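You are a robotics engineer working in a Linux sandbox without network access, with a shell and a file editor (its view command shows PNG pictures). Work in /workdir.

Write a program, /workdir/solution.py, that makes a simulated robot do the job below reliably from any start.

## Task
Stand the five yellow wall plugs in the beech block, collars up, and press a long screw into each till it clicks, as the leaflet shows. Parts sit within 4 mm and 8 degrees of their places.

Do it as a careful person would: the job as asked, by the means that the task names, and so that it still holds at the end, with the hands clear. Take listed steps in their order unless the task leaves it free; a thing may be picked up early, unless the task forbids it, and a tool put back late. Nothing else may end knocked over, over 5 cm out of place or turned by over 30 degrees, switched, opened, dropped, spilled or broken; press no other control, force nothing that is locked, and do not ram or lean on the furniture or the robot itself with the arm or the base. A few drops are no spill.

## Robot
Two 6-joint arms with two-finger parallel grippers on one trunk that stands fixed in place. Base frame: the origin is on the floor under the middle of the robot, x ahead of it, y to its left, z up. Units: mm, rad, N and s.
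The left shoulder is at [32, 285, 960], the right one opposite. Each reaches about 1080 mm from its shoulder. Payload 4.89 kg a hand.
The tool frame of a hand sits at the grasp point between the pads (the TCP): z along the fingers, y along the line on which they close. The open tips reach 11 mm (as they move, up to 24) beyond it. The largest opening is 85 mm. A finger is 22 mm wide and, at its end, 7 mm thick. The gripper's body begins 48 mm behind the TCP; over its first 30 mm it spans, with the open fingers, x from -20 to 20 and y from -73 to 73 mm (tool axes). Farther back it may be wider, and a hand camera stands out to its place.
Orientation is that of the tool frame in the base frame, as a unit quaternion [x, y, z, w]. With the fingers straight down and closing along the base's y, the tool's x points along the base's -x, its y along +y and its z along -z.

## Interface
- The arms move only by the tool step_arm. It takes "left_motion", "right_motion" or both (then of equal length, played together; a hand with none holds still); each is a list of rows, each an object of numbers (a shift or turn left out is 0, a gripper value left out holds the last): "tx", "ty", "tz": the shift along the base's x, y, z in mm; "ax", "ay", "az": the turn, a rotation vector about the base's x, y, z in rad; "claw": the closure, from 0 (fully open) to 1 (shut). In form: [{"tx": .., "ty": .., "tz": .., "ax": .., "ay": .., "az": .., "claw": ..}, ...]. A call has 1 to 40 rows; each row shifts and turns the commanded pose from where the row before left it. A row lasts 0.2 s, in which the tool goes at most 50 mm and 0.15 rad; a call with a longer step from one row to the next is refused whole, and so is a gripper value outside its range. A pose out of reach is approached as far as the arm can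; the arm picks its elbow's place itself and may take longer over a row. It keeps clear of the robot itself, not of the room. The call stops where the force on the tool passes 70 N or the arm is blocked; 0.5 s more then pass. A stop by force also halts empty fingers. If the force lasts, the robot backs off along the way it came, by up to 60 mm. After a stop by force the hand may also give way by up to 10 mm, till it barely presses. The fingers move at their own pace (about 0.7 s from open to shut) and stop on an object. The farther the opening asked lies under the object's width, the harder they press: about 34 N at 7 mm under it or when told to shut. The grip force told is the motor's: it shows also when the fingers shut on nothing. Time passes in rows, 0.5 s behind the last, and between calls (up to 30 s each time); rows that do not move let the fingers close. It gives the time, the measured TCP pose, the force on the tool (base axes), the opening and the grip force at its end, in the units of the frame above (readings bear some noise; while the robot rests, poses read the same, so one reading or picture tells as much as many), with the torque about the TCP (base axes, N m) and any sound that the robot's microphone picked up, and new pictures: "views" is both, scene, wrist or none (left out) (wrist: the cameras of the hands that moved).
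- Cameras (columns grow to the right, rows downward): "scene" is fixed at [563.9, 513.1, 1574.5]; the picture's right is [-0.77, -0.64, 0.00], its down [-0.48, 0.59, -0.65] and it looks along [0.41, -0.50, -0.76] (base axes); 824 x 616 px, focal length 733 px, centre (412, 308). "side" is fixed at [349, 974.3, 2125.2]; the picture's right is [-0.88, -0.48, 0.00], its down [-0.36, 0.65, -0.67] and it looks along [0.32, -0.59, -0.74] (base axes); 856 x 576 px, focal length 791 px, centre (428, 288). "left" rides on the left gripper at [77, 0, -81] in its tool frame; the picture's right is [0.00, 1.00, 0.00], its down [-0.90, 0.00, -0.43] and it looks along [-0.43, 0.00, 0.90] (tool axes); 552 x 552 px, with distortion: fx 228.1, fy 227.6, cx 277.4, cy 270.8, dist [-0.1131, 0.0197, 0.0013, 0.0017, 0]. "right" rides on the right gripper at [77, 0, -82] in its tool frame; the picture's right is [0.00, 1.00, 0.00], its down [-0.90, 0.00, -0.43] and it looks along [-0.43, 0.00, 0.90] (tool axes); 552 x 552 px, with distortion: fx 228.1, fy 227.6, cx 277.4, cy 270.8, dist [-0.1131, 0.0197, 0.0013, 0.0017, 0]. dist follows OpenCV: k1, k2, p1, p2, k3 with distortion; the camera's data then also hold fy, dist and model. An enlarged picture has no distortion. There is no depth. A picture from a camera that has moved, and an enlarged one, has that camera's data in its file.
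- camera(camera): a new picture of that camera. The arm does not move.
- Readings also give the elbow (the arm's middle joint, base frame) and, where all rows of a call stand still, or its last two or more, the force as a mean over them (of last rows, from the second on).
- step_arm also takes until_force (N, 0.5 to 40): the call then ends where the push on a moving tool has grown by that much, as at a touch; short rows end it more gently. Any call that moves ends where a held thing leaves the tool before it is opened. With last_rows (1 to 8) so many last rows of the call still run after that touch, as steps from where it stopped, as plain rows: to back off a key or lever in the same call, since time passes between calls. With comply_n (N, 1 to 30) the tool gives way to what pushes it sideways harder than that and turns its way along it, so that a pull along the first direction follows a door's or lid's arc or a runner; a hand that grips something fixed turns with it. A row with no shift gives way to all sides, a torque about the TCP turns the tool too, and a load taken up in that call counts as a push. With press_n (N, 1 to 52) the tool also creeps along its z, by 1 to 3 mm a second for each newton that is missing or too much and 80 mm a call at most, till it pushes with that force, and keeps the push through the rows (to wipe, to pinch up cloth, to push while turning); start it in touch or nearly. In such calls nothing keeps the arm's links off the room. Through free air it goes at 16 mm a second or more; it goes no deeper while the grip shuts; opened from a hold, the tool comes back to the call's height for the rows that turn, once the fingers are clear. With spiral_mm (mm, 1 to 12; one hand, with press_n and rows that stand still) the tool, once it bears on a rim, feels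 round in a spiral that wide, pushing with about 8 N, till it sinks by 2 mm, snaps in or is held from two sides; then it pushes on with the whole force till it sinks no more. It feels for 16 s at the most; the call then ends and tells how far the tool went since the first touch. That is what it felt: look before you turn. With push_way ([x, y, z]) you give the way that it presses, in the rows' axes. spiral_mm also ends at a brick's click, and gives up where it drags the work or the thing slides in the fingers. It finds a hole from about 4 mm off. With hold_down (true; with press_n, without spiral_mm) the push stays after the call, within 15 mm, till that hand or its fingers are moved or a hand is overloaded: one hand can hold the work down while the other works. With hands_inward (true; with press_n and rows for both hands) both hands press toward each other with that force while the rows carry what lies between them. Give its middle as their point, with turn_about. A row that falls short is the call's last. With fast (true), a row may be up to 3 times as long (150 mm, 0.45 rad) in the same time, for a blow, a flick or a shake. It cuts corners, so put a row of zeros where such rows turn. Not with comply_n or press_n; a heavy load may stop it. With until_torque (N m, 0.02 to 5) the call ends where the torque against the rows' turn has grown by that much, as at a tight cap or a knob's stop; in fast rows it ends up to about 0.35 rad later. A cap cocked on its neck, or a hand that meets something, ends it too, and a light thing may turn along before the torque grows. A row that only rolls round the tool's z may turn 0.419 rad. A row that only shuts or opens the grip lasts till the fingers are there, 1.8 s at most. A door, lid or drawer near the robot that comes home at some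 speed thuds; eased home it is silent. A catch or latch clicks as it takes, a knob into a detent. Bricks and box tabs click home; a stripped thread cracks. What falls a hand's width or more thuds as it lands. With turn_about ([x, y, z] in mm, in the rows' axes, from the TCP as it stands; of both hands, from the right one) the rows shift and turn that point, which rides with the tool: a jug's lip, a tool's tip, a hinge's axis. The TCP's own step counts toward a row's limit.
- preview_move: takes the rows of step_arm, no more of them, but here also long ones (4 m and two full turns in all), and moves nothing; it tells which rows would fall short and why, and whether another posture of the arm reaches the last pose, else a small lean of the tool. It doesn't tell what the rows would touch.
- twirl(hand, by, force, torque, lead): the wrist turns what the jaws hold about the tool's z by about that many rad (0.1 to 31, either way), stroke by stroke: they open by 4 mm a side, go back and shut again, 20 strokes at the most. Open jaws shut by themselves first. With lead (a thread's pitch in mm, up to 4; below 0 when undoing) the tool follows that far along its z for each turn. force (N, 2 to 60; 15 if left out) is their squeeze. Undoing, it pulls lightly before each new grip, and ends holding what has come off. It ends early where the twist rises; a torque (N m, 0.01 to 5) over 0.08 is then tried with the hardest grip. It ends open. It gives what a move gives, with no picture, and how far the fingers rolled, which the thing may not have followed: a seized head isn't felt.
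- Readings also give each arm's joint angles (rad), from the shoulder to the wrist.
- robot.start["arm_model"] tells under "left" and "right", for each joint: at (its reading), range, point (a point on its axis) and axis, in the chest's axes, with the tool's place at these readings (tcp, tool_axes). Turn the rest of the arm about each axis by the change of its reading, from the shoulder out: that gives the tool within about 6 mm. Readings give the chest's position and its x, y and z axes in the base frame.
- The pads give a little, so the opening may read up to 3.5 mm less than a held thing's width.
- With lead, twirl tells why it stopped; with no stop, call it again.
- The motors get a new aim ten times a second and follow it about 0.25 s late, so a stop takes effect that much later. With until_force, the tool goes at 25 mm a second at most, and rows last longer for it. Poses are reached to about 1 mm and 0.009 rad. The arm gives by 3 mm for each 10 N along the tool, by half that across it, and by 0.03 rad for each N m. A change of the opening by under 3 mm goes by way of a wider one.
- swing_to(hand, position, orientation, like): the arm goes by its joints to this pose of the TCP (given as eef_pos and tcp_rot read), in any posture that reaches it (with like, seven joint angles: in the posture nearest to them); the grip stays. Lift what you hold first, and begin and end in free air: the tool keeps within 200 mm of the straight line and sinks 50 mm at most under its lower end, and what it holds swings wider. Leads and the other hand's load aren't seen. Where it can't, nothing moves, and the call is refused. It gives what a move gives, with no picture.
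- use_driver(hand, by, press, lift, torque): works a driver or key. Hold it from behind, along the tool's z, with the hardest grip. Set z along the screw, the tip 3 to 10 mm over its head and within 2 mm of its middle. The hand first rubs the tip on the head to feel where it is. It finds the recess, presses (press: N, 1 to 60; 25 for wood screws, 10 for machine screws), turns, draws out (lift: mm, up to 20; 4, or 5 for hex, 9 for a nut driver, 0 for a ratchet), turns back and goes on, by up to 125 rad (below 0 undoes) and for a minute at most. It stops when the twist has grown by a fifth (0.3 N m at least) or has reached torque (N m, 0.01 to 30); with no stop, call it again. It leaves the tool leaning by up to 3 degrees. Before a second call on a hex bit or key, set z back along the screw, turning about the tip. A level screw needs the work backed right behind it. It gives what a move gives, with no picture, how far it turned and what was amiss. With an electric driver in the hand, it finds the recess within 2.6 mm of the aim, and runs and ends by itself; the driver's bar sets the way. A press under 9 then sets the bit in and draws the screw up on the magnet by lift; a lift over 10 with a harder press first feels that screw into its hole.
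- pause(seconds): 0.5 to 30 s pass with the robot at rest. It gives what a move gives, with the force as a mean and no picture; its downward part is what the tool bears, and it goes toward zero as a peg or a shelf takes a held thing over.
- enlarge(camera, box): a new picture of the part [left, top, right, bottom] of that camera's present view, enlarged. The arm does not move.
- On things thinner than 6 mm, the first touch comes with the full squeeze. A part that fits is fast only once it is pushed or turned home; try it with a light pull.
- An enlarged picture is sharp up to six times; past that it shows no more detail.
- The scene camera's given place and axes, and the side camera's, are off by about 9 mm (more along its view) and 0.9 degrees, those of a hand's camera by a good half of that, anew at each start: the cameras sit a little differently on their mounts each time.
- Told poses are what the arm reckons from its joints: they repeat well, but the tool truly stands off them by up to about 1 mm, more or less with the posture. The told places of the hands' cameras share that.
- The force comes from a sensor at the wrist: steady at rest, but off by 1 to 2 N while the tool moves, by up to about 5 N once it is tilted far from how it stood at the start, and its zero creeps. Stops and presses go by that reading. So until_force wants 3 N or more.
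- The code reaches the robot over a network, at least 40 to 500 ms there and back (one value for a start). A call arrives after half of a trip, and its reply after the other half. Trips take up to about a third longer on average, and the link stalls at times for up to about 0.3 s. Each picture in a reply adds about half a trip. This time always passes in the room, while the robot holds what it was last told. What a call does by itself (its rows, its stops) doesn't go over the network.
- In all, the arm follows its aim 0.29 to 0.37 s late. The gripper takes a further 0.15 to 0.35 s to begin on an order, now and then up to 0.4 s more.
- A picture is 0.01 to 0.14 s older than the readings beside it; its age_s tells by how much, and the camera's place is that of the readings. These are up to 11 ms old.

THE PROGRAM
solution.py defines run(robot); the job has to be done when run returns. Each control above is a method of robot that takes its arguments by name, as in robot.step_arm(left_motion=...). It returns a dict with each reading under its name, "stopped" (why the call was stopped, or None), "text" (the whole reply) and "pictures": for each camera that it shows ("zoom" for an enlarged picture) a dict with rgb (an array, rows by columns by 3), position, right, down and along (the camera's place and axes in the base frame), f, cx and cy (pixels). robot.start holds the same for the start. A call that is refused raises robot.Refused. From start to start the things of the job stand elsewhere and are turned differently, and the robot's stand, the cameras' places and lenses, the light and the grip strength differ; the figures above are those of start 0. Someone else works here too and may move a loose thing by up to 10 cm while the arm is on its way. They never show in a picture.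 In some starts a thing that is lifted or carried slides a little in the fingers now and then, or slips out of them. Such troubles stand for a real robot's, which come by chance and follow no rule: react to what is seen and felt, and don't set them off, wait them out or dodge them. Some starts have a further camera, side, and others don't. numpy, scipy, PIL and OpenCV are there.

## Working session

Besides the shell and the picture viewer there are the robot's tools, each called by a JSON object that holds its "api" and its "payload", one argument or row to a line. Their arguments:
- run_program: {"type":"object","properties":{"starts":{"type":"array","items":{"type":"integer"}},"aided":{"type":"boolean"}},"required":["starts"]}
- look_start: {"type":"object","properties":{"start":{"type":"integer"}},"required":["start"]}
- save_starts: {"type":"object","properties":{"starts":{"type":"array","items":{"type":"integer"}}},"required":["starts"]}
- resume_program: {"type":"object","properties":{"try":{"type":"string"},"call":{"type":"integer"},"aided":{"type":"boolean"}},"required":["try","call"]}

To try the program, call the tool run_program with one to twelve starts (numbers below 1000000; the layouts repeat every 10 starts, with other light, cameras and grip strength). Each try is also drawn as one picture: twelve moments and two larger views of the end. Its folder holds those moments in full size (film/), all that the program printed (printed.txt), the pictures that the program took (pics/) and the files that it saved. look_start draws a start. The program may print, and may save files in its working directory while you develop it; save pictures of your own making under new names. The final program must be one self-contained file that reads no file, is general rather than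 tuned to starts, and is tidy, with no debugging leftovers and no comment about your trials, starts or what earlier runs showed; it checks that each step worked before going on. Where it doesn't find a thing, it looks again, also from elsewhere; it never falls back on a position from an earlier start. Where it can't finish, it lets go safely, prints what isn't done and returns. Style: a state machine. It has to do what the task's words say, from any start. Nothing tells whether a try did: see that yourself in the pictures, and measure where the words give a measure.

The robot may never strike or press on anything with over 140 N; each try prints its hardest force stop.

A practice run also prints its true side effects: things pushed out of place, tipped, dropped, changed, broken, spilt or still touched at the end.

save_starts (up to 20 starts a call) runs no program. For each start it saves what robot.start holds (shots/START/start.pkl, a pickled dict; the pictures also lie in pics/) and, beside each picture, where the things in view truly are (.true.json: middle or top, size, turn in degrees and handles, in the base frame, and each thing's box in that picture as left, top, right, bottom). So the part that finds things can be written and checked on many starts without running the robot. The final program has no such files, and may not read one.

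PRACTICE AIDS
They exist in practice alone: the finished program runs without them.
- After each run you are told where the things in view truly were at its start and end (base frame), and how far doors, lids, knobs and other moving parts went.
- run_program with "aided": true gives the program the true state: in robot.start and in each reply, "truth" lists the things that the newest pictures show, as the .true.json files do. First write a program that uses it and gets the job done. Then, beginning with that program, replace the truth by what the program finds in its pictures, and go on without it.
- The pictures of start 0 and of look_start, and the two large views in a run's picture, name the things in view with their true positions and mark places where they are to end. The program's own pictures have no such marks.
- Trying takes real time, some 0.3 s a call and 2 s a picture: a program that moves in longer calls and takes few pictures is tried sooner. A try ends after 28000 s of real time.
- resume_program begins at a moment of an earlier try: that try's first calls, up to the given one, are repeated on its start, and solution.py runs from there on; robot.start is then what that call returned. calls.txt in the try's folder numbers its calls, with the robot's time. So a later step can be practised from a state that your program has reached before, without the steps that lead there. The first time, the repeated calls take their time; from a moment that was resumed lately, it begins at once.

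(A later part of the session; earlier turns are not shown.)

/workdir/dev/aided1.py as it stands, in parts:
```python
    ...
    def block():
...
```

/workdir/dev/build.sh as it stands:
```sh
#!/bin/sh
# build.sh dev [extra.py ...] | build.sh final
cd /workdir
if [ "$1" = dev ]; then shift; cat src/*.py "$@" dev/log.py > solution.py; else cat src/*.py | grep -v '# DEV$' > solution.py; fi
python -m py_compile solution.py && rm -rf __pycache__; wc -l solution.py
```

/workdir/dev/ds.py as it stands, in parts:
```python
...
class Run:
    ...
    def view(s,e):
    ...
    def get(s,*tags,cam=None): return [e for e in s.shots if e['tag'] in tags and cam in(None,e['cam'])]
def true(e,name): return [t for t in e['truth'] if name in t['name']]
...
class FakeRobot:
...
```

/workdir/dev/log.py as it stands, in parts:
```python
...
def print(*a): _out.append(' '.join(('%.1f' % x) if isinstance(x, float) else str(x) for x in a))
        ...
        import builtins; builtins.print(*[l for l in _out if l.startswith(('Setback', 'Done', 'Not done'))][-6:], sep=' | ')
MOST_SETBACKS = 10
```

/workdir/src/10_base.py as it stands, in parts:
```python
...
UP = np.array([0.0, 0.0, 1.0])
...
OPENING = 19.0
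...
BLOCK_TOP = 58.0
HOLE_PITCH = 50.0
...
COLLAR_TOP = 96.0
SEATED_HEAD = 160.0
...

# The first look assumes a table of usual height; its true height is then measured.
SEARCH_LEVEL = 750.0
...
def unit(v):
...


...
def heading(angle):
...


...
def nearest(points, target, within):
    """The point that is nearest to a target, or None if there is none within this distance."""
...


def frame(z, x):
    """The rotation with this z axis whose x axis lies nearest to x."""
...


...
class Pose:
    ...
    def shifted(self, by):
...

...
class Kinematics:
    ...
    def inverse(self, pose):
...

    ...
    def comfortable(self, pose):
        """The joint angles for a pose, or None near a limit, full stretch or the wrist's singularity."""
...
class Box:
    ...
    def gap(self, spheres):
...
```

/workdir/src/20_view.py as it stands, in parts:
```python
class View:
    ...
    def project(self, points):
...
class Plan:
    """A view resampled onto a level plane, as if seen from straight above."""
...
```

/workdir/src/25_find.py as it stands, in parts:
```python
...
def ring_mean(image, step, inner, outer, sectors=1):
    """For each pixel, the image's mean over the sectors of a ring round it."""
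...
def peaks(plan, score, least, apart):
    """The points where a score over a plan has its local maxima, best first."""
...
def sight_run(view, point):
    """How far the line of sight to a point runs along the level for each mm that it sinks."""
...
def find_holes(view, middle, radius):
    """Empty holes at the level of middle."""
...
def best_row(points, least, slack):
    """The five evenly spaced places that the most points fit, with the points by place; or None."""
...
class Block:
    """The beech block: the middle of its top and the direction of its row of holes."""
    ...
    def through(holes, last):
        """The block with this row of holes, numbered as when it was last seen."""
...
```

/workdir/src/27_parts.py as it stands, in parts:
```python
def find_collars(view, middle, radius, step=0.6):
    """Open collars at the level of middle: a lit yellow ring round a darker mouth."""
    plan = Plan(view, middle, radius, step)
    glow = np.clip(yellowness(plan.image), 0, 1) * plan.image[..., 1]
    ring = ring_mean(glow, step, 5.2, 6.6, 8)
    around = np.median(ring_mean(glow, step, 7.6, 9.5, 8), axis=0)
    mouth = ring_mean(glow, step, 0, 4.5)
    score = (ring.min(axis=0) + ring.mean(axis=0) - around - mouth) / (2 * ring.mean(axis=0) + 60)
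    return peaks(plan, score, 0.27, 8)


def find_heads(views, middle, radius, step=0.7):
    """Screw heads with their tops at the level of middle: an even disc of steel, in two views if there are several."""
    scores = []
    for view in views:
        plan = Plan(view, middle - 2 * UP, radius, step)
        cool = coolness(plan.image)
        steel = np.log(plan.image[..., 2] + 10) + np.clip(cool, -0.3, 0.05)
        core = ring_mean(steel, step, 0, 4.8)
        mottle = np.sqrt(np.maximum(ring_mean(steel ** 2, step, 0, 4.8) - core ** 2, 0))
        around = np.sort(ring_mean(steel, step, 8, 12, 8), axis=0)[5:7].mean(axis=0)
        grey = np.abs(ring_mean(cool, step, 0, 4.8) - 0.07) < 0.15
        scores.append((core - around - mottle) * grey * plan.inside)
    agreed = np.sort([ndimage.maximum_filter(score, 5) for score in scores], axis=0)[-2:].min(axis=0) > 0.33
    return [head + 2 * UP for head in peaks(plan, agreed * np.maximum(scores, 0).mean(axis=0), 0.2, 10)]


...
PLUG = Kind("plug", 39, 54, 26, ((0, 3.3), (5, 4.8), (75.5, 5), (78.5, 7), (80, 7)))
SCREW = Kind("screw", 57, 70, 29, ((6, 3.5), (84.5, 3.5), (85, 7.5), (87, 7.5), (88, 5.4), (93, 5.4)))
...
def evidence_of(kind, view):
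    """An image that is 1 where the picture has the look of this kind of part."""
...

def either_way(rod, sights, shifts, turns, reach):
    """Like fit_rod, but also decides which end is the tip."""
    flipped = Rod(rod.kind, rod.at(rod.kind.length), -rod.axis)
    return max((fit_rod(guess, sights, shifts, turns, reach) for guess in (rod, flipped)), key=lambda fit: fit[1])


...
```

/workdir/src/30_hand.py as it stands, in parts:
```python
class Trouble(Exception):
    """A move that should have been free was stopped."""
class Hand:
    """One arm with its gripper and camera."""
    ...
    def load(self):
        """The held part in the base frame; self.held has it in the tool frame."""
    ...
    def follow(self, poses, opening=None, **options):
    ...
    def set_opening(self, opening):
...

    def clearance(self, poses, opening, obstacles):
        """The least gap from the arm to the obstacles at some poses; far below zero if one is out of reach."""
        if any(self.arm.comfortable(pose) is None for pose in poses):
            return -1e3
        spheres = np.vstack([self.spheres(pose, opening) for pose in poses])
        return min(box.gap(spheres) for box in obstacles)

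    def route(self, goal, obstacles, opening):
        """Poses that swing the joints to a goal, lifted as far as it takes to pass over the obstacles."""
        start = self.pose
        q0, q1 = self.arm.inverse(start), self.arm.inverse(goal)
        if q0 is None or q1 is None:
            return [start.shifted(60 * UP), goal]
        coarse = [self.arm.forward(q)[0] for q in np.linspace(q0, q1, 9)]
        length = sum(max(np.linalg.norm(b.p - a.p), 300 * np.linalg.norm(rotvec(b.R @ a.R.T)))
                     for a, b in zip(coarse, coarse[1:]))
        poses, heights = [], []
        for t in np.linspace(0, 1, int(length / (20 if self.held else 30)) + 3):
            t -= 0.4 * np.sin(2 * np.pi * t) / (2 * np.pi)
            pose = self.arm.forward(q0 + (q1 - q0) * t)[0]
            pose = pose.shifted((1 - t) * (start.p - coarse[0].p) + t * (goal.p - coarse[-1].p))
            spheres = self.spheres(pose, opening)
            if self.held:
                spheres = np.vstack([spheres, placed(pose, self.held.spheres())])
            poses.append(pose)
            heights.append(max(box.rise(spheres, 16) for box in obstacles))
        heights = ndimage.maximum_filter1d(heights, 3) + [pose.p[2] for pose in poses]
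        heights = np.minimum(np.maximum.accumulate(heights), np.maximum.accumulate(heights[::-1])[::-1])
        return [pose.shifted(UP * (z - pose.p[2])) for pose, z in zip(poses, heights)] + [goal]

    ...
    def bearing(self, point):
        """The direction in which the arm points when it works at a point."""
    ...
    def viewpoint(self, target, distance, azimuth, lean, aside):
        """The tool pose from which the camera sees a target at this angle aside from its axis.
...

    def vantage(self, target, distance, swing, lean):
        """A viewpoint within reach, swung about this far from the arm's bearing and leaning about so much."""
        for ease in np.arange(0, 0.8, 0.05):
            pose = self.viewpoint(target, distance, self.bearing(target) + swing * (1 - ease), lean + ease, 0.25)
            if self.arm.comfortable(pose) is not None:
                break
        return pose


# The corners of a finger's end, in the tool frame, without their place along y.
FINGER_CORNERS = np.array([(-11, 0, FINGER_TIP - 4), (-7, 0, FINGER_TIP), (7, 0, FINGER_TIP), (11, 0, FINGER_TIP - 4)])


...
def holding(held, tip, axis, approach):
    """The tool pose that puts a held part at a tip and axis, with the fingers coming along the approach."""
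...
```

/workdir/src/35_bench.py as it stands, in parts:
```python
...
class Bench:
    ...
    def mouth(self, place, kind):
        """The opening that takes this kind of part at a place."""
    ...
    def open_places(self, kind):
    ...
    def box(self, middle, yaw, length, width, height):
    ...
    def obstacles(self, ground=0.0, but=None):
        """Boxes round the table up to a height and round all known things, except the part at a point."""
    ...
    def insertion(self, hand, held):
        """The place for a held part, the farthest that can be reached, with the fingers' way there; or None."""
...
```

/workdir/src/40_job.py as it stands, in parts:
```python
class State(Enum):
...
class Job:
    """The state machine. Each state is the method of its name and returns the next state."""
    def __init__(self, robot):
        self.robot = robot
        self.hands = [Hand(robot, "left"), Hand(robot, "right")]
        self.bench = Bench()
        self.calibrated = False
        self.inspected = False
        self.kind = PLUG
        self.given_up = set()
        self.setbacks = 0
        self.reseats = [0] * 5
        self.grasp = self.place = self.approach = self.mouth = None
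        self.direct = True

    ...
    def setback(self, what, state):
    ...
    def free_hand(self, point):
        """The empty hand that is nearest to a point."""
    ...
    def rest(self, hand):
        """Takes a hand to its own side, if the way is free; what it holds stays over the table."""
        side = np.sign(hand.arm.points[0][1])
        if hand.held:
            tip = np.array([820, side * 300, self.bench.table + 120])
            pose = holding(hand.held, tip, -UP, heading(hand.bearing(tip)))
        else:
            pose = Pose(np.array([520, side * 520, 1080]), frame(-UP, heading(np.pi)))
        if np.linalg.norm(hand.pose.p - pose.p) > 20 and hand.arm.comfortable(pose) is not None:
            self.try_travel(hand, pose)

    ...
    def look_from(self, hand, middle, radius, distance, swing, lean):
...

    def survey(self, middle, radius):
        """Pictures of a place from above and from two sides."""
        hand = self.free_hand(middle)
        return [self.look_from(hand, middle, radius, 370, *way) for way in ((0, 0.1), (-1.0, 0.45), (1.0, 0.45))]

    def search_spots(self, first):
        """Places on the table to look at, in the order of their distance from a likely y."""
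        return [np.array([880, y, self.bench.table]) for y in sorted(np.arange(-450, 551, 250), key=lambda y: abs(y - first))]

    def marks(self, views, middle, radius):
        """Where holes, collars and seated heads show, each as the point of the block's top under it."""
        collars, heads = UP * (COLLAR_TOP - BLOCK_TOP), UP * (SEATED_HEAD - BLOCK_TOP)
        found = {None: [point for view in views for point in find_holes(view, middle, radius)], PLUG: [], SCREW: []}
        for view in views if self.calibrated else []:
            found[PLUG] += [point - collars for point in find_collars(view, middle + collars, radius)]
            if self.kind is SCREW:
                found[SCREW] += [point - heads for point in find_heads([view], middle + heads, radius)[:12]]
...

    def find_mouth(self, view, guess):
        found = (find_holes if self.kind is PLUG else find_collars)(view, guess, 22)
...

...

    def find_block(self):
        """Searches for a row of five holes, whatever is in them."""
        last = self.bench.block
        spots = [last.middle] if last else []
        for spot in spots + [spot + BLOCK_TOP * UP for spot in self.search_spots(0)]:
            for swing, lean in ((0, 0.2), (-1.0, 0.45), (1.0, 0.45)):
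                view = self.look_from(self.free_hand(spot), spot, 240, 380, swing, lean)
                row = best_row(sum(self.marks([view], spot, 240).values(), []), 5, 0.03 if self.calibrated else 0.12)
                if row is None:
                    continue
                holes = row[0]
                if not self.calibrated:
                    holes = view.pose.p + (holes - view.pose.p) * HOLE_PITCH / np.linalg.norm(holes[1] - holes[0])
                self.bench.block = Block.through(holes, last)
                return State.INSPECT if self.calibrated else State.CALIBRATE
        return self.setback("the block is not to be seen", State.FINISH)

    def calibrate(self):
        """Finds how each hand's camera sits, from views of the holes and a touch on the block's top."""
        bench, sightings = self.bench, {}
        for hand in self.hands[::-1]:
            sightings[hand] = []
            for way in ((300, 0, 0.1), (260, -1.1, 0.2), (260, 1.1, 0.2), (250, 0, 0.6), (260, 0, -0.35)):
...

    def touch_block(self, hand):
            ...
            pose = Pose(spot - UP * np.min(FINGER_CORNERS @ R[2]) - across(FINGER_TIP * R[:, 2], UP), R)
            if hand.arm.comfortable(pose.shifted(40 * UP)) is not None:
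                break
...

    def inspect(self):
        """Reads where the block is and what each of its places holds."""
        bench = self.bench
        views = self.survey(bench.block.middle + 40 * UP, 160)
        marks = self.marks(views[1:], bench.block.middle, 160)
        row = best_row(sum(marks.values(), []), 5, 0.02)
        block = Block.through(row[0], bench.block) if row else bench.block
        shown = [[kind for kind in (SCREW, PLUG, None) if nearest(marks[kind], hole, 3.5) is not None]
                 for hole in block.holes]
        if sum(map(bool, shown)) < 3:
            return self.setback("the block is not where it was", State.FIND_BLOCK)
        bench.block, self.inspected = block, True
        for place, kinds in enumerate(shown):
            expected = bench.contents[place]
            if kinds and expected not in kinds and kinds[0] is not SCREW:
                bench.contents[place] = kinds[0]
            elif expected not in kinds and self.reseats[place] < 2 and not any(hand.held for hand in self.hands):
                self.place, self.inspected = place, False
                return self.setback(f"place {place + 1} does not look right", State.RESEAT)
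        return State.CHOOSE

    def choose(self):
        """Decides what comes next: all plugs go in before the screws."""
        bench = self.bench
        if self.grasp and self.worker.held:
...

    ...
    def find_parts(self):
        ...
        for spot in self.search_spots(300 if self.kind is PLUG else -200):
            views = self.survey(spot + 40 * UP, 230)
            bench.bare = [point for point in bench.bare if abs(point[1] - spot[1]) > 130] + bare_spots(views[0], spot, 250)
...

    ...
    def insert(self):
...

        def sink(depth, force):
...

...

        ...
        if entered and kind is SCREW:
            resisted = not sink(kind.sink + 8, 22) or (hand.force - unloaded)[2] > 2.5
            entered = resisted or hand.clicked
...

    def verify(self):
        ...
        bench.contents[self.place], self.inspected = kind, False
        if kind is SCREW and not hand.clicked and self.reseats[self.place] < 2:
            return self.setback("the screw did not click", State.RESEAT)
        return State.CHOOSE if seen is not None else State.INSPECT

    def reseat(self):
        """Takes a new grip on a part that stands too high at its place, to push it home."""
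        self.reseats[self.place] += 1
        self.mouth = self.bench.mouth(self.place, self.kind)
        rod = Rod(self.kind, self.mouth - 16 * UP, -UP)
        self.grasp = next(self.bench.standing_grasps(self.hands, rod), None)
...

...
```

```bash
cd /workdir && cat > /tmp/a.py <<'E'
exec(open('dev/ds.py').read())
rows=[]
for n in (1,2):
  r=Run('/workdir/runs/010_start%d'%n)
  for e in r.shots:
    if e['n']>250 or e['n']<130 or e['tag'] not in('pick','verify','find_parts','inspect'): continue
    v=r.view(e)
    for t in true(e,'screw'):
        c=np.array(t['centre']); top=np.array([c[0],c[1],t['foot_top_z'][1]])
        px=v.project(top)
        if not(40<px[0]<510 and 40<px[1]<510) or t['tilt']>3: continue
        if e['tag']=='pick' and np.linalg.norm(px-276)>120: continue
        h=nearest(find_heads([v],top,22),top,8)
        run=sight_run(v,top)
        if h is None: print(n,e['n'],e['tag'],'missed',top,np.linalg.norm(run)); continue
        d=h-top; u=unit(run)
        rows.append((e['tag'],np.linalg.norm(run),d@u,d@np.cross(UP,u),t['tilt']))
for tag in ('pick','verify','find_parts','inspect'):
    a=np.array([x[1:] for x in rows if x[0]==tag]); print(tag,len(a)); print(a[np.argsort(a[:,0])][::max(1,len(a)//12)].T)
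E
python /tmp/a.py
```

```text
1 135 find_parts missed [ 884. -176.  776.] 0.27944359861356477
1 137 find_parts missed [ 884. -176.  776.] 0.429879629491659
1 139 find_parts missed [ 884. -176.  776.] 0.5451103991429068
1 142 pick missed [ 884. -176.  776.] 1.3170236005785463
1 161 pick missed [ 883. -176.  776.] 1.0463631701097809
1 180 pick missed [ 883. -176.  776.] 0.7819737574363902
1 214 verify missed [ 883. -175.  776.] 1.653597630627707
1 233 verify missed [ 883. -175.  776.] 1.6290399025543303
2 135 find_parts missed [ 894. -167.  776.] 0.3116236051030881
2 139 find_parts missed [ 894. -167.  776.] 0.5845798432542186
2 142 pick missed [ 894. -167.  776.] 1.3210813525098954
2 161 pick missed [ 893. -166.  776.] 1.0763327310758235
2 180 pick missed [ 893. -166.  776.] 0.8396648733398709
pick 8
[[1.33 1.35 1.36 1.37 1.38 1.38 1.39 1.4 ]
 [2.08 2.69 0.66 3.23 3.29 2.3  3.03 3.85]
 [0.77 0.23 0.12 0.91 1.42 2.02 2.44 1.61]
 [0.   0.   2.   0.   2.   1.   2.   2.  ]]
verify 20
[[ 1.32  1.32  1.32  1.32  1.32  1.33  1.33  1.33  1.33  1.33  1.33  1.34  1.35  1.35  1.36  1.49  1.49  1.5   1.5   1.52]
 [ 3.36  0.46  1.63  1.15  0.96  1.94  1.08  1.79  2.14  0.32  1.07  1.51  0.61  1.76  1.03  2.69  3.52  2.73  2.61  1.23]
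 [ 0.03 -0.25 -0.67 -1.13 -0.4  -1.43 -0.33  0.59 -0.35 -0.64 -0.44  0.45 -0.46 -0.78 -0.85 -0.35 -0.89 -0.26 -1.01  0.6 ]
 [ 1.    0.    1.    1.    1.    2.    1.    1.    1.    0.    0.    1.    1.    0.    1.    1.    0.    1.    1.    0.  ]]
find_parts 31
[[ 0.31  0.32  0.34  0.4   0.42  0.45  0.46  0.48  0.53  0.54  0.59  0.63  0.72  0.74  0.86  1.  ]
 [ 0.89 -2.29  1.65  0.89 -0.41  1.57  0.56 -2.34 -1.14  2.24  3.05 -5.08 -2.79 -2.78  3.01  3.7 ]
 [ 1.78  1.28  0.38  1.4   0.18  2.33  1.08  0.52  2.12 -0.57  0.05  2.45 -0.46 -0.06  1.35 -0.48]
 [ 1.    2.    1.    2.    2.    2.    1.    1.    1.    1.    1.    1.    2.    2.    1.    2.  ]]
inspect 42
[[ 0.04  0.24  0.31  0.42  0.47  0.5   0.54  0.59  0.59  0.6   0.67  0.72  0.78  0.87]
 [-1.44 -0.26  0.31 -0.32  0.05 -0.68 -0.83 -1.83 -1.4  -0.28 -4.12  0.92 -0.56  0.83]
 [-0.58 -0.27  0.3   0.74  0.62  0.65 -1.54  0.51  0.83 -0.01  0.31  0.18  0.55 -1.09]
 [ 1.    0.    0.    0.    0.    1.    2.    0.    0.    0.    0.    0.    1.    0.  ]]
```

```bash
cd /workdir && cat > /tmp/ed.py <<'E'
def sub(p,a,b,n=1):
    p='/workdir/src/'+p; s=open(p).read()
    assert s.count(a)>=1,(p,a[:60])
    assert n!=1 or s.count(a)==1,('many',p,a[:60])
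    open(p,'w').write(s.replace(a,b))
def between(p,a,b,new):
    p='/workdir/src/'+p; s=open(p).read(); i=s.index(a); j=s.index(b,i+1)
    open(p,'w').write(s[:i]+new+s[j:])
E
cp /tmp/ed.py dev/ed.py
python - <<'E'
exec(open('/workdir/dev/ed.py').read())
sub('27_parts.py',"plan = Plan(view, middle - 2 * UP, radius, step)","plan = Plan(view, middle, radius, step)")
sub('27_parts.py',"return [head + 2 * UP for head in peaks(plan, agreed * np.maximum(scores, 0).mean(axis=0), 0.2, 10)]","return peaks(plan, agreed * np.maximum(scores, 0).mean(axis=0), 0.2, 10)")
sub('27_parts.py','''def either_way(''','''def find_stems(views, middle, radius):
    """Plugs that stand in holes at the level of middle: yellow all the way up, in two views if there are several."""
    scores = []
    for view in views:
        evidence = evidence_of(PLUG, view)
        plans = [Plan(view, middle + rise * UP, radius, 1.0, evidence) for rise in np.linspace(0, 38, 12)]
        scores.append(ring_mean(np.mean([plan.image * plan.inside for plan in plans], axis=0), 1.0, 0, 5.5))
    return peaks(plans[0], np.sort(scores, axis=0)[-2:].mean(axis=0), 0.5, 14)


def either_way(''')
sub('10_base.py','''# The first look assumes''','''# The bench stands in a corner: the arms keep to the left of this y.
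SIDE_LIMIT = -570.0

# The first look assumes''')
between('30_hand.py','    def clearance(','    def route(','''    def reaches(self, pose):
        """Whether the arm takes a pose with ease and keeps off the side wall."""
        if self.arm.comfortable(pose) is None:
            return False
        spheres = self.spheres(pose, OPENING)
        return np.min(spheres[:, 1] - spheres[:, 3]) > SIDE_LIMIT

    def clearance(self, poses, opening, obstacles):
        """The least gap from the arm to the obstacles at some poses; far below zero if one is out of reach."""
        if not all(self.reaches(pose) for pose in poses):
            return -1e3
        spheres = np.vstack([self.spheres(pose, opening) for pose in poses])
        return min(box.gap(spheres) for box in obstacles)

''')
between('30_hand.py','    def vantage(','\n\n# The corners','''    def vantage(self, target, distance, swing, lean):
        """A viewpoint within reach, swung about this far from the arm's bearing and leaning about so much."""
        changes = itertools.product(np.arange(-8, 9) * 0.15, np.arange(16) * 0.05)
        for aside, back in sorted(changes, key=lambda change: np.hypot(change[0], 3 * change[1])):
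            pose = self.viewpoint(target, distance, self.bearing(target) + swing + aside, lean + back, 0.25)
            if abs(swing + aside) < 1.3 and self.reaches(pose):
                return pose
        raise Trouble(f"the {self.name} hand has no view of that place")
''')
sub('40_job.py',"pose = Pose(np.array([520, side * 520, 1080]), frame(-UP, heading(np.pi)))","pose = Pose(np.array([440, side * 400, 1080]), frame(-UP, heading(np.pi)))")
sub('40_job.py',"> 20 and hand.arm.comfortable(pose) is not None:","> 20 and hand.reaches(pose):")
sub('40_job.py',"if hand.arm.comfortable(pose.shifted(40 * UP)) is not None:","if hand.reaches(pose.shifted(40 * UP)):")
sub('40_job.py',"not sink(kind.sink + 8, 22)","not sink(kind.sink + 14, 20)")
sub('40_job.py','''        return [np.array([880, y, self.bench.table]) for y in sorted(np.arange(-450, 551, 250), key=lambda y: abs(y - first))]''','''        return [np.array([860, y, self.bench.table]) for y in sorted((-230, 40, 310, 560), key=lambda y: abs(y - first))]''')
E
cat > /tmp/a.py <<'E'
exec(open('dev/ds.py').read())
for n in (1,2):
  r=Run('/workdir/runs/010_start%d'%n)
  es=[e for e in r.get('inspect') if e['n']<255]
  for i in range(0,len(es),3):
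    vs=[r.view(e) for e in es[i:i+3]]; e=es[i]
    b=true(e,'beech')[0]; blk=Block(np.array([*b['centre'][:2],798.]),np.radians(b['yaw'])); mid=np.array(e['block'][0])
    pl=[np.array(t['centre'][:2]) for t in true(e,'yellow')]
    for w in (vs,vs[:1],vs[1:2],vs[2:]):
        st=find_stems(w,mid,160); print(n,e['n'],len(w),len(st),np.array([min(np.linalg.norm(p-s[:2]) for p in pl) for s in st]))
    hs=find_heads(vs,mid+102*UP,160); print('  heads',np.array([min(np.linalg.norm(p-s[:2]) for p in pl) for s in hs]))
    for v in vs: print('  collars',np.array([min(np.linalg.norm(p-s[:2]) for p in pl) for s in find_collars(v,mid+38*UP,160)]),'holes',np.array([min(np.linalg.norm(p-s[:2]) for p in pl) for s in find_holes(v,mid,160)]))
h=Hand(FakeRobot(r),'right'); p=Pose(np.array([440, -400, 1080]), frame(-UP, heading(np.pi))); s=h.spheres(p,85); print(h.reaches(p),np.min(s[:,1]-s[:,3]),h.arm.inverse(p))
E
python /tmp/a.py
```

```text
1 128 3 5 [1.41 0.54 0.75 0.3  0.43]
1 128 1 5 [1.51 0.1  1.05 0.47 0.67]
1 128 1 5 [1.06 0.49 0.82 1.34 1.79]
1 128 1 5 [0.56 1.24 0.54 1.26 2.07]
  heads []
  collars [1.24 0.91 1.33 0.77 1.17] holes [  3.54   1.25 123.44  30.02]
  collars [0.7  0.38 0.7  1.13 1.04] holes [3.17 1.56 0.89]
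  collars [1.15 0.58 1.   0.95 1.4 ] holes [  1.43 108.66]
1 246 3 5 [2.86 2.41 2.82 2.81 2.52]
1 246 1 5 [2.75 3.74 3.17 2.6  3.67]
1 246 1 5 [4.27 3.57 4.59 4.76 4.05]
1 246 1 3 [3.05 2.45 1.04]
  heads [1.45 0.78 1.12 0.61 0.98]
  collars [] holes [  3.18   3.36 122.77  29.32]
  collars [] holes [ 1.09  3.63  2.48  3.44  3.61 22.33]
  collars [1.29] holes [  1.8    2.83   3.52 108.71   3.02  23.06  22.61]
2 128 3 5 [0.49 0.63 0.56 0.82 0.8 ]
2 128 1 5 [1.26 1.25 0.55 0.66 0.56]
2 128 1 5 [1.65 0.45 1.87 1.2  0.87]
2 128 1 5 [1.04 1.98 1.01 1.12 1.08]
  heads []
  collars [0.7  1.22 1.03 1.26 1.42] holes [3.27]
  collars [1.04 1.05 1.03 1.42 0.62] holes []
  collars [0.3  1.   0.73 0.88 1.09] holes [  1.19   0.85 114.16]
2 219 3 5 [1.6  0.55 0.74 0.84 0.81]
2 219 1 3 [3.07 3.72 1.31]
2 219 1 5 [1.29 4.29 3.74 3.95 4.45]
2 219 1 5 [3.94 2.92 0.16 2.59 3.07]
  heads [0.61 0.77 3.02 1.11]
  collars [0.67] holes [2.55]
  collars [1.09] holes []
  collars [0.24] holes [  0.93   1.51 115.52]
2 245 3 5 [0.4  0.47 3.03 0.8  0.42]
2 245 1 2 [2.79 3.52]
2 245 1 5 [3.4  4.3  4.17 3.84 4.86]
2 245 1 5 [3.88 2.66 3.33 3.15 2.99]
  heads [0.6  0.62 0.82 0.92 1.73]
  collars [] holes [2.54 4.51 0.29]
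  collars [] holes []
  collars [] holes [113.89   1.14]
True -566.8386800309054 [-0.31 -0.32  2.    1.68  1.57 -0.31]
```

```bash
cd /workdir && python - <<'E'
exec(open('/workdir/dev/ed.py').read())
sub('40_job.py',"np.array([440, side * 400, 1080])","np.array([440, side * 380, 1080])")
between('40_job.py','    def survey(','    def search_spots(','''    def survey(self, middle, radius):
        """Takes pictures of a place, from above and from two sides."""
        hand = self.free_hand(middle)
        for swing, lean in ((0, 0.1), (-1.0, 0.45), (1.0, 0.45)):
            yield self.look_from(hand, middle, radius, 370, swing, lean)

''')
between('40_job.py','    def marks(','    def find_mouth(','')
between('40_job.py','    def find_block(','    def calibrate(','''    def find_block(self):
        """Searches for a row of five holes, whatever is in them."""
        last = self.bench.block
        spots = [last.middle] if last else []
        for spot in spots + [spot + BLOCK_TOP * UP for spot in self.search_spots(0)]:
            views = []
            for view in self.survey(spot, 240):
                views.append(view)
                if self.calibrated:
                    row = best_row(Marks(views, spot, 240).places, 5, 0.03)
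                else:
                    row = best_row(find_holes(view, spot, 240), 5, 0.12)
                if row is None:
                    continue
                holes = row[0]
                if not self.calibrated:
                    holes = view.pose.p + (holes - view.pose.p) * HOLE_PITCH / np.linalg.norm(holes[1] - holes[0])
                self.bench.block = Block.through(holes, last)
                return State.INSPECT if self.calibrated else State.CALIBRATE
        return self.setback("the block is not to be seen", State.FINISH)

''')
between('40_job.py','    def inspect(','    def choose(','''    def inspect(self):
        """Reads where the block is and what each of its places holds."""
        bench = self.bench
        marks = Marks(list(self.survey(bench.block.middle + 40 * UP, 160)), bench.block.middle, 160)
        row = best_row(marks.places, 5, 0.02)
        if row and max(nearest(row[0], hole, 4) is None for hole in bench.block.holes):
            bench.block = Block.through(row[0], bench.block)
        shown = [marks.at(hole) for hole in bench.block.holes]
        if sum(map(bool, shown)) < 4:
            return self.setback("the block is not where it was", State.FIND_BLOCK)
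        for place, signs in enumerate(shown):
            if signs == {"hole"}:
                bench.contents[place] = None
                self.clicked.discard(place)
            elif "stem" in signs and place not in self.clicked:
                as_it_should = signs == {"stem", "collar"}
                bench.contents[place] = PLUG if as_it_should else self.kind
                if not as_it_should and self.reseats[place] < 2 and not any(hand.held for hand in self.hands):
                    self.place = place
                    return self.setback(f"place {place + 1} does not look right", State.RESEAT)
        self.inspected = True
        return State.CHOOSE

''')
sub('40_job.py',"        self.reseats = [0] * 5\n","        self.reseats = [0] * 5\n        self.clicked = set()\n")
sub('40_job.py',"views = self.survey(spot + 40 * UP, 230)","views = list(self.survey(spot + 40 * UP, 250))")
sub('40_job.py','''        if kind is SCREW and not hand.clicked and self.reseats[self.place] < 2:
''','''        if kind is SCREW and hand.clicked:
            self.clicked.add(self.place)
        elif kind is SCREW and self.reseats[self.place] < 2:
''')
sub('40_job.py','''        self.reseats[self.place] += 1
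''','''        self.reseats[self.place] += 1
        self.inspected = False
''')
s=open('/workdir/src/27_parts.py').read()
s=s.replace('''def either_way(''','''class Marks:
    """The signs of holes, plugs and seated screws in some views, each as the point of the block's top under it."""

    def __init__(self, views, middle, radius):
        collar, head = UP * (COLLAR_TOP - BLOCK_TOP), UP * (SEATED_HEAD - BLOCK_TOP)
        stems = find_stems(views, middle, radius)
        holes = [hole for view in views for hole in find_holes(view, middle, radius)]
        self.signs = {
            "stem": stems,
            "hole": [hole for hole in holes if nearest(stems, hole, 10) is None],
            "collar": [point - collar for view in views for point in find_collars(view, middle + collar, radius)],
            "head": [point - head for point in find_heads(views, middle + head, radius)]}
        tops = [nearest(self.signs["head"] + self.signs["collar"], stem, 6) for stem in stems]
        self.places = self.signs["hole"] + [stem if top is None else top for stem, top in zip(stems, tops)]

    def at(self, point):
        return {name for name, points in self.signs.items() if nearest(points, point, 5.5) is not None}


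def either_way(''')
open('/workdir/src/27_parts.py','w').write(s)
E
cat > dev/drops.py <<'E'


# ---- dev: forced drops ----
_rng = np.random.default_rng()
_carry = Job.carry
_dropped = {}
DROPS = {'plug': 2, 'screw': 3}
def _drop_carry(self):
    hand = self.worker
    key = (self.kind.name, len(self.bench.open_places(self.kind)))
    if key not in _dropped and key[1] > 5 - DROPS[self.kind.name]:
        _dropped[key] = 1
        place, approach = self.bench.insertion(hand, hand.held)
        goal = holding(hand.held, self.bench.mouth(place, self.kind) + self.kind.hover * UP, -UP, approach)
        route = hand.route(goal, self.bench.obstacles(ground=20), hand.opening)
        k = int(_rng.uniform(0.15, 0.95) * len(route)) + 1
        hand.follow(route[:k])
        print('  DROP at', k, len(route), hand.load.middle, hand.load.axis)
        hand.held = None
        hand.set_opening(30); hand.set_opening(0)
        raise Trouble('forced drop')
    return _carry(self)
Job.carry = _drop_carry
E
sed -i 's/^MOST_SETBACKS = 10/MOST_SETBACKS = 14/' dev/log.py
dev/build.sh dev
```

```text
1501 solution.py
```

{"api": "run_program", "payload": {
  "starts": [6,4,8,5],
  "aided": true
}}

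```text
start 6: the program ran to its end; ended at 607 s after 239 calls; force stops 0; side effects: none; picture: runs/011_start6/film.png
truly, at the start (base frame, mm): beech plug block middle [839.0, 93.0, 769.0], turned -47.0 degrees; yellow wall plug middle [867.0, 363.0, 759.0], turned -5.0 degrees; yellow wall plug middle [905.0, 360.0, 759.0], turned -5.0 degrees; yellow wall plug middle [942.0, 358.0, 759.0], turned -5.0 degrees; yellow wall plug middle [980.0, 355.0, 759.0], turned -5.0 degrees; yellow wall plug middle [1018.0, 353.0, 759.0], turned -5.0 degrees; long frame screw middle [907.0, -79.0, 793.0], turned -99.0 degrees; long frame screw middle [900.0, -117.0, 793.0], turned -76.0 degrees; long frame screw middle [896.0, -156.0, 793.0], turned -53.0 degrees; long frame screw middle [890.0, -196.0, 793.0], turned -30.0 degrees; long frame screw middle [881.0, -235.0, 793.0], turned -7.0 degrees; brown screw stand middle [895.0, -157.0, 758.0], turned -99.0 degrees
truly, at the end (base frame, mm): beech plug block middle [839.0, 93.0, 769.0], turned -47.0 degrees; yellow wall plug middle [907.0, 19.0, 796.0], turned -15.0 degrees; yellow wall plug middle [874.0, 56.0, 796.0], turned -4.0 degrees; yellow wall plug middle [840.0, 93.0, 796.0], turned -13.0 degrees; yellow wall plug middle [805.0, 130.0, 796.0], turned -47.0 degrees; yellow wall plug middle [771.0, 167.0, 796.0], turned -57.0 degrees; long frame screw middle [771.0, 167.0, 854.0], turned -73.0 degrees; long frame screw middle [805.0, 129.0, 854.0], turned -141.0 degrees; long frame screw middle [840.0, 93.0, 854.0], turned -122.0 degrees; long frame screw middle [873.0, 56.0, 854.0], turned -37.0 degrees; long frame screw middle [907.0, 19.0, 854.0], turned 11.0 degrees
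Done: five plugs stand in the block, each with its screw pressed home.

start 4: the program ran to its end; ended at 565 s after 181 calls; force stops 0; side effects: none; picture: runs/011_start4/film.png
truly, at the start (base frame, mm): beech plug block middle [890.0, 67.0, 769.0], turned 151.0 degrees; yellow wall plug middle [869.0, 310.0, 759.0], turned -1.0 degrees; yellow wall plug middle [907.0, 310.0, 759.0], turned -1.0 degrees; yellow wall plug middle [945.0, 310.0, 759.0], turned -1.0 degrees; yellow wall plug middle [983.0, 310.0, 759.0], turned -1.0 degrees; yellow wall plug middle [1021.0, 310.0, 759.0], turned -1.0 degrees; long frame screw middle [849.0, -137.0, 793.0], turned -75.0 degrees; long frame screw middle [858.0, -175.0, 793.0], turned -52.0 degrees; long frame screw middle [870.0, -212.0, 793.0], turned -29.0 degrees; long frame screw middle [881.0, -251.0, 793.0], turned -6.0 degrees; long frame screw middle [889.0, -290.0, 793.0], turned 17.0 degrees; brown screw stand middle [870.0, -213.0, 758.0], turned -75.0 degrees; blue shorts middle [982.0, -459.0, 772.0], its own corners (two of the hem, then the upper outer ends) [[946.0, -498.0, 741.0], [1062.0, -472.0, 741.0], [1016.0, -424.0, 744.0], [984.0, -401.0, 741.0]], the middle of its top edge [1011.0, -355.0, 760.0], 23% lying open
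truly, at the end (base frame, mm): beech plug block middle [890.0, 67.0, 769.0], turned 151.0 degrees; yellow wall plug middle [869.0, 310.0, 759.0], turned -1.0 degrees; yellow wall plug middle [907.0, 310.0, 759.0], turned -1.0 degrees; yellow wall plug middle [945.0, 310.0, 759.0], turned -1.0 degrees; yellow wall plug middle [983.0, 310.0, 759.0], turned -1.0 degrees; yellow wall plug middle [1021.0, 310.0, 759.0], turned -1.0 degrees; long frame screw middle [849.0, -137.0, 793.0], turned -75.0 degrees; long frame screw middle [858.0, -175.0, 793.0], turned -52.0 degrees; long frame screw middle [870.0, -212.0, 793.0], turned -29.0 degrees; long frame screw middle [881.0, -251.0, 793.0], turned -6.0 degrees; long frame screw middle [889.0, -290.0, 793.0], turned 17.0 degrees
Setback: the right hand has no view of that place | Setback: the right hand has no view of that place | Setback: the right hand has no view of that place | Setback: the right hand has no view of that place | Setback: the right hand has no view of that place | Not done: 5 of the plugs and 5 of the screws are not in place.

start 8: the program ran to its end; ended at 626 s after 249 calls; force stops 0; side effects: none; picture: runs/011_start8/film.png
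truly, at the start (base frame, mm): beech plug block middle [863.0, 61.0, 769.0], turned 176.0 degrees; yellow wall plug middle [866.0, 285.0, 759.0], turned 2.0 degrees; yellow wall plug middle [904.0, 287.0, 759.0], turned 2.0 degrees; yellow wall plug middle [942.0, 289.0, 759.0], turned 2.0 degrees; yellow wall plug middle [980.0, 291.0, 759.0], turned 2.0 degrees; yellow wall plug middle [1018.0, 293.0, 759.0], turned 2.0 degrees; long frame screw middle [907.0, -177.0, 793.0], turned -83.0 degrees; long frame screw middle [911.0, -216.0, 793.0], turned -60.0 degrees; long frame screw middle [917.0, -254.0, 793.0], turned -37.0 degrees; long frame screw middle [922.0, -294.0, 793.0], turned -14.0 degrees; long frame screw middle [925.0, -334.0, 793.0], turned 9.0 degrees; brown screw stand middle [917.0, -255.0, 758.0], turned -83.0 degrees
truly, at the end (base frame, mm): beech plug block middle [863.0, 61.0, 769.0], turned 176.0 degrees; yellow wall plug middle [962.0, 55.0, 796.0], turned -29.0 degrees; yellow wall plug middle [913.0, 58.0, 796.0], turned -16.0 degrees; yellow wall plug middle [863.0, 61.0, 796.0], turned -34.0 degrees; yellow wall plug middle [813.0, 65.0, 796.0], turned -27.0 degrees; yellow wall plug middle [763.0, 68.0, 796.0], turned -38.0 degrees; long frame screw middle [763.0, 67.0, 854.0], turned -65.0 degrees; long frame screw middle [813.0, 65.0, 854.0], turned -33.0 degrees; long frame screw middle [863.0, 61.0, 854.0], turned -21.0 degrees; long frame screw middle [912.0, 58.0, 854.0], turned 8.0 degrees; long frame screw middle [962.0, 55.0, 854.0], turned 30.0 degrees
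Done: five plugs stand in the block, each with its screw pressed home.

start 5: the program ran to its end; ended at 636 s after 240 calls; force stops 0; side effects: none; picture: runs/011_start5/film.png
truly, at the start (base frame, mm): beech plug block middle [858.0, 62.0, 769.0], turned 163.0 degrees; yellow wall plug middle [879.0, 293.0, 759.0], turned -2.0 degrees; yellow wall plug middle [917.0, 292.0, 759.0], turned -2.0 degrees; yellow wall plug middle [955.0, 292.0, 759.0], turned -2.0 degrees; yellow wall plug middle [993.0, 291.0, 759.0], turned -2.0 degrees; yellow wall plug middle [1031.0, 291.0, 759.0], turned -2.0 degrees; long frame screw middle [917.0, -179.0, 793.0], turned -86.0 degrees; long frame screw middle [919.0, -218.0, 793.0], turned -63.0 degrees; long frame screw middle [924.0, -257.0, 793.0], turned -40.0 degrees; long frame screw middle [927.0, -297.0, 793.0], turned -17.0 degrees; long frame screw middle [928.0, -337.0, 793.0], turned 6.0 degrees
truly, at the end (base frame, mm): beech plug block middle [858.0, 62.0, 769.0], turned 163.0 degrees; yellow wall plug middle [953.0, 32.0, 796.0], turned -33.0 degrees; yellow wall plug middle [906.0, 47.0, 796.0], turned -7.0 degrees; yellow wall plug middle [858.0, 62.0, 796.0], turned 17.0 degrees; yellow wall plug middle [810.0, 77.0, 796.0], turned -44.0 degrees; yellow wall plug middle [762.0, 91.0, 796.0], turned -45.0 degrees; long frame screw middle [762.0, 91.0, 854.0], turned -65.0 degrees; long frame screw middle [810.0, 76.0, 854.0], turned -37.0 degrees; long frame screw middle [858.0, 62.0, 854.0], turned -24.0 degrees; long frame screw middle [906.0, 47.0, 854.0], turned 5.0 degrees; long frame screw middle [953.0, 32.0, 854.0], turned 25.0 degrees
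Done: five plugs stand in the block, each with its screw pressed home.
```

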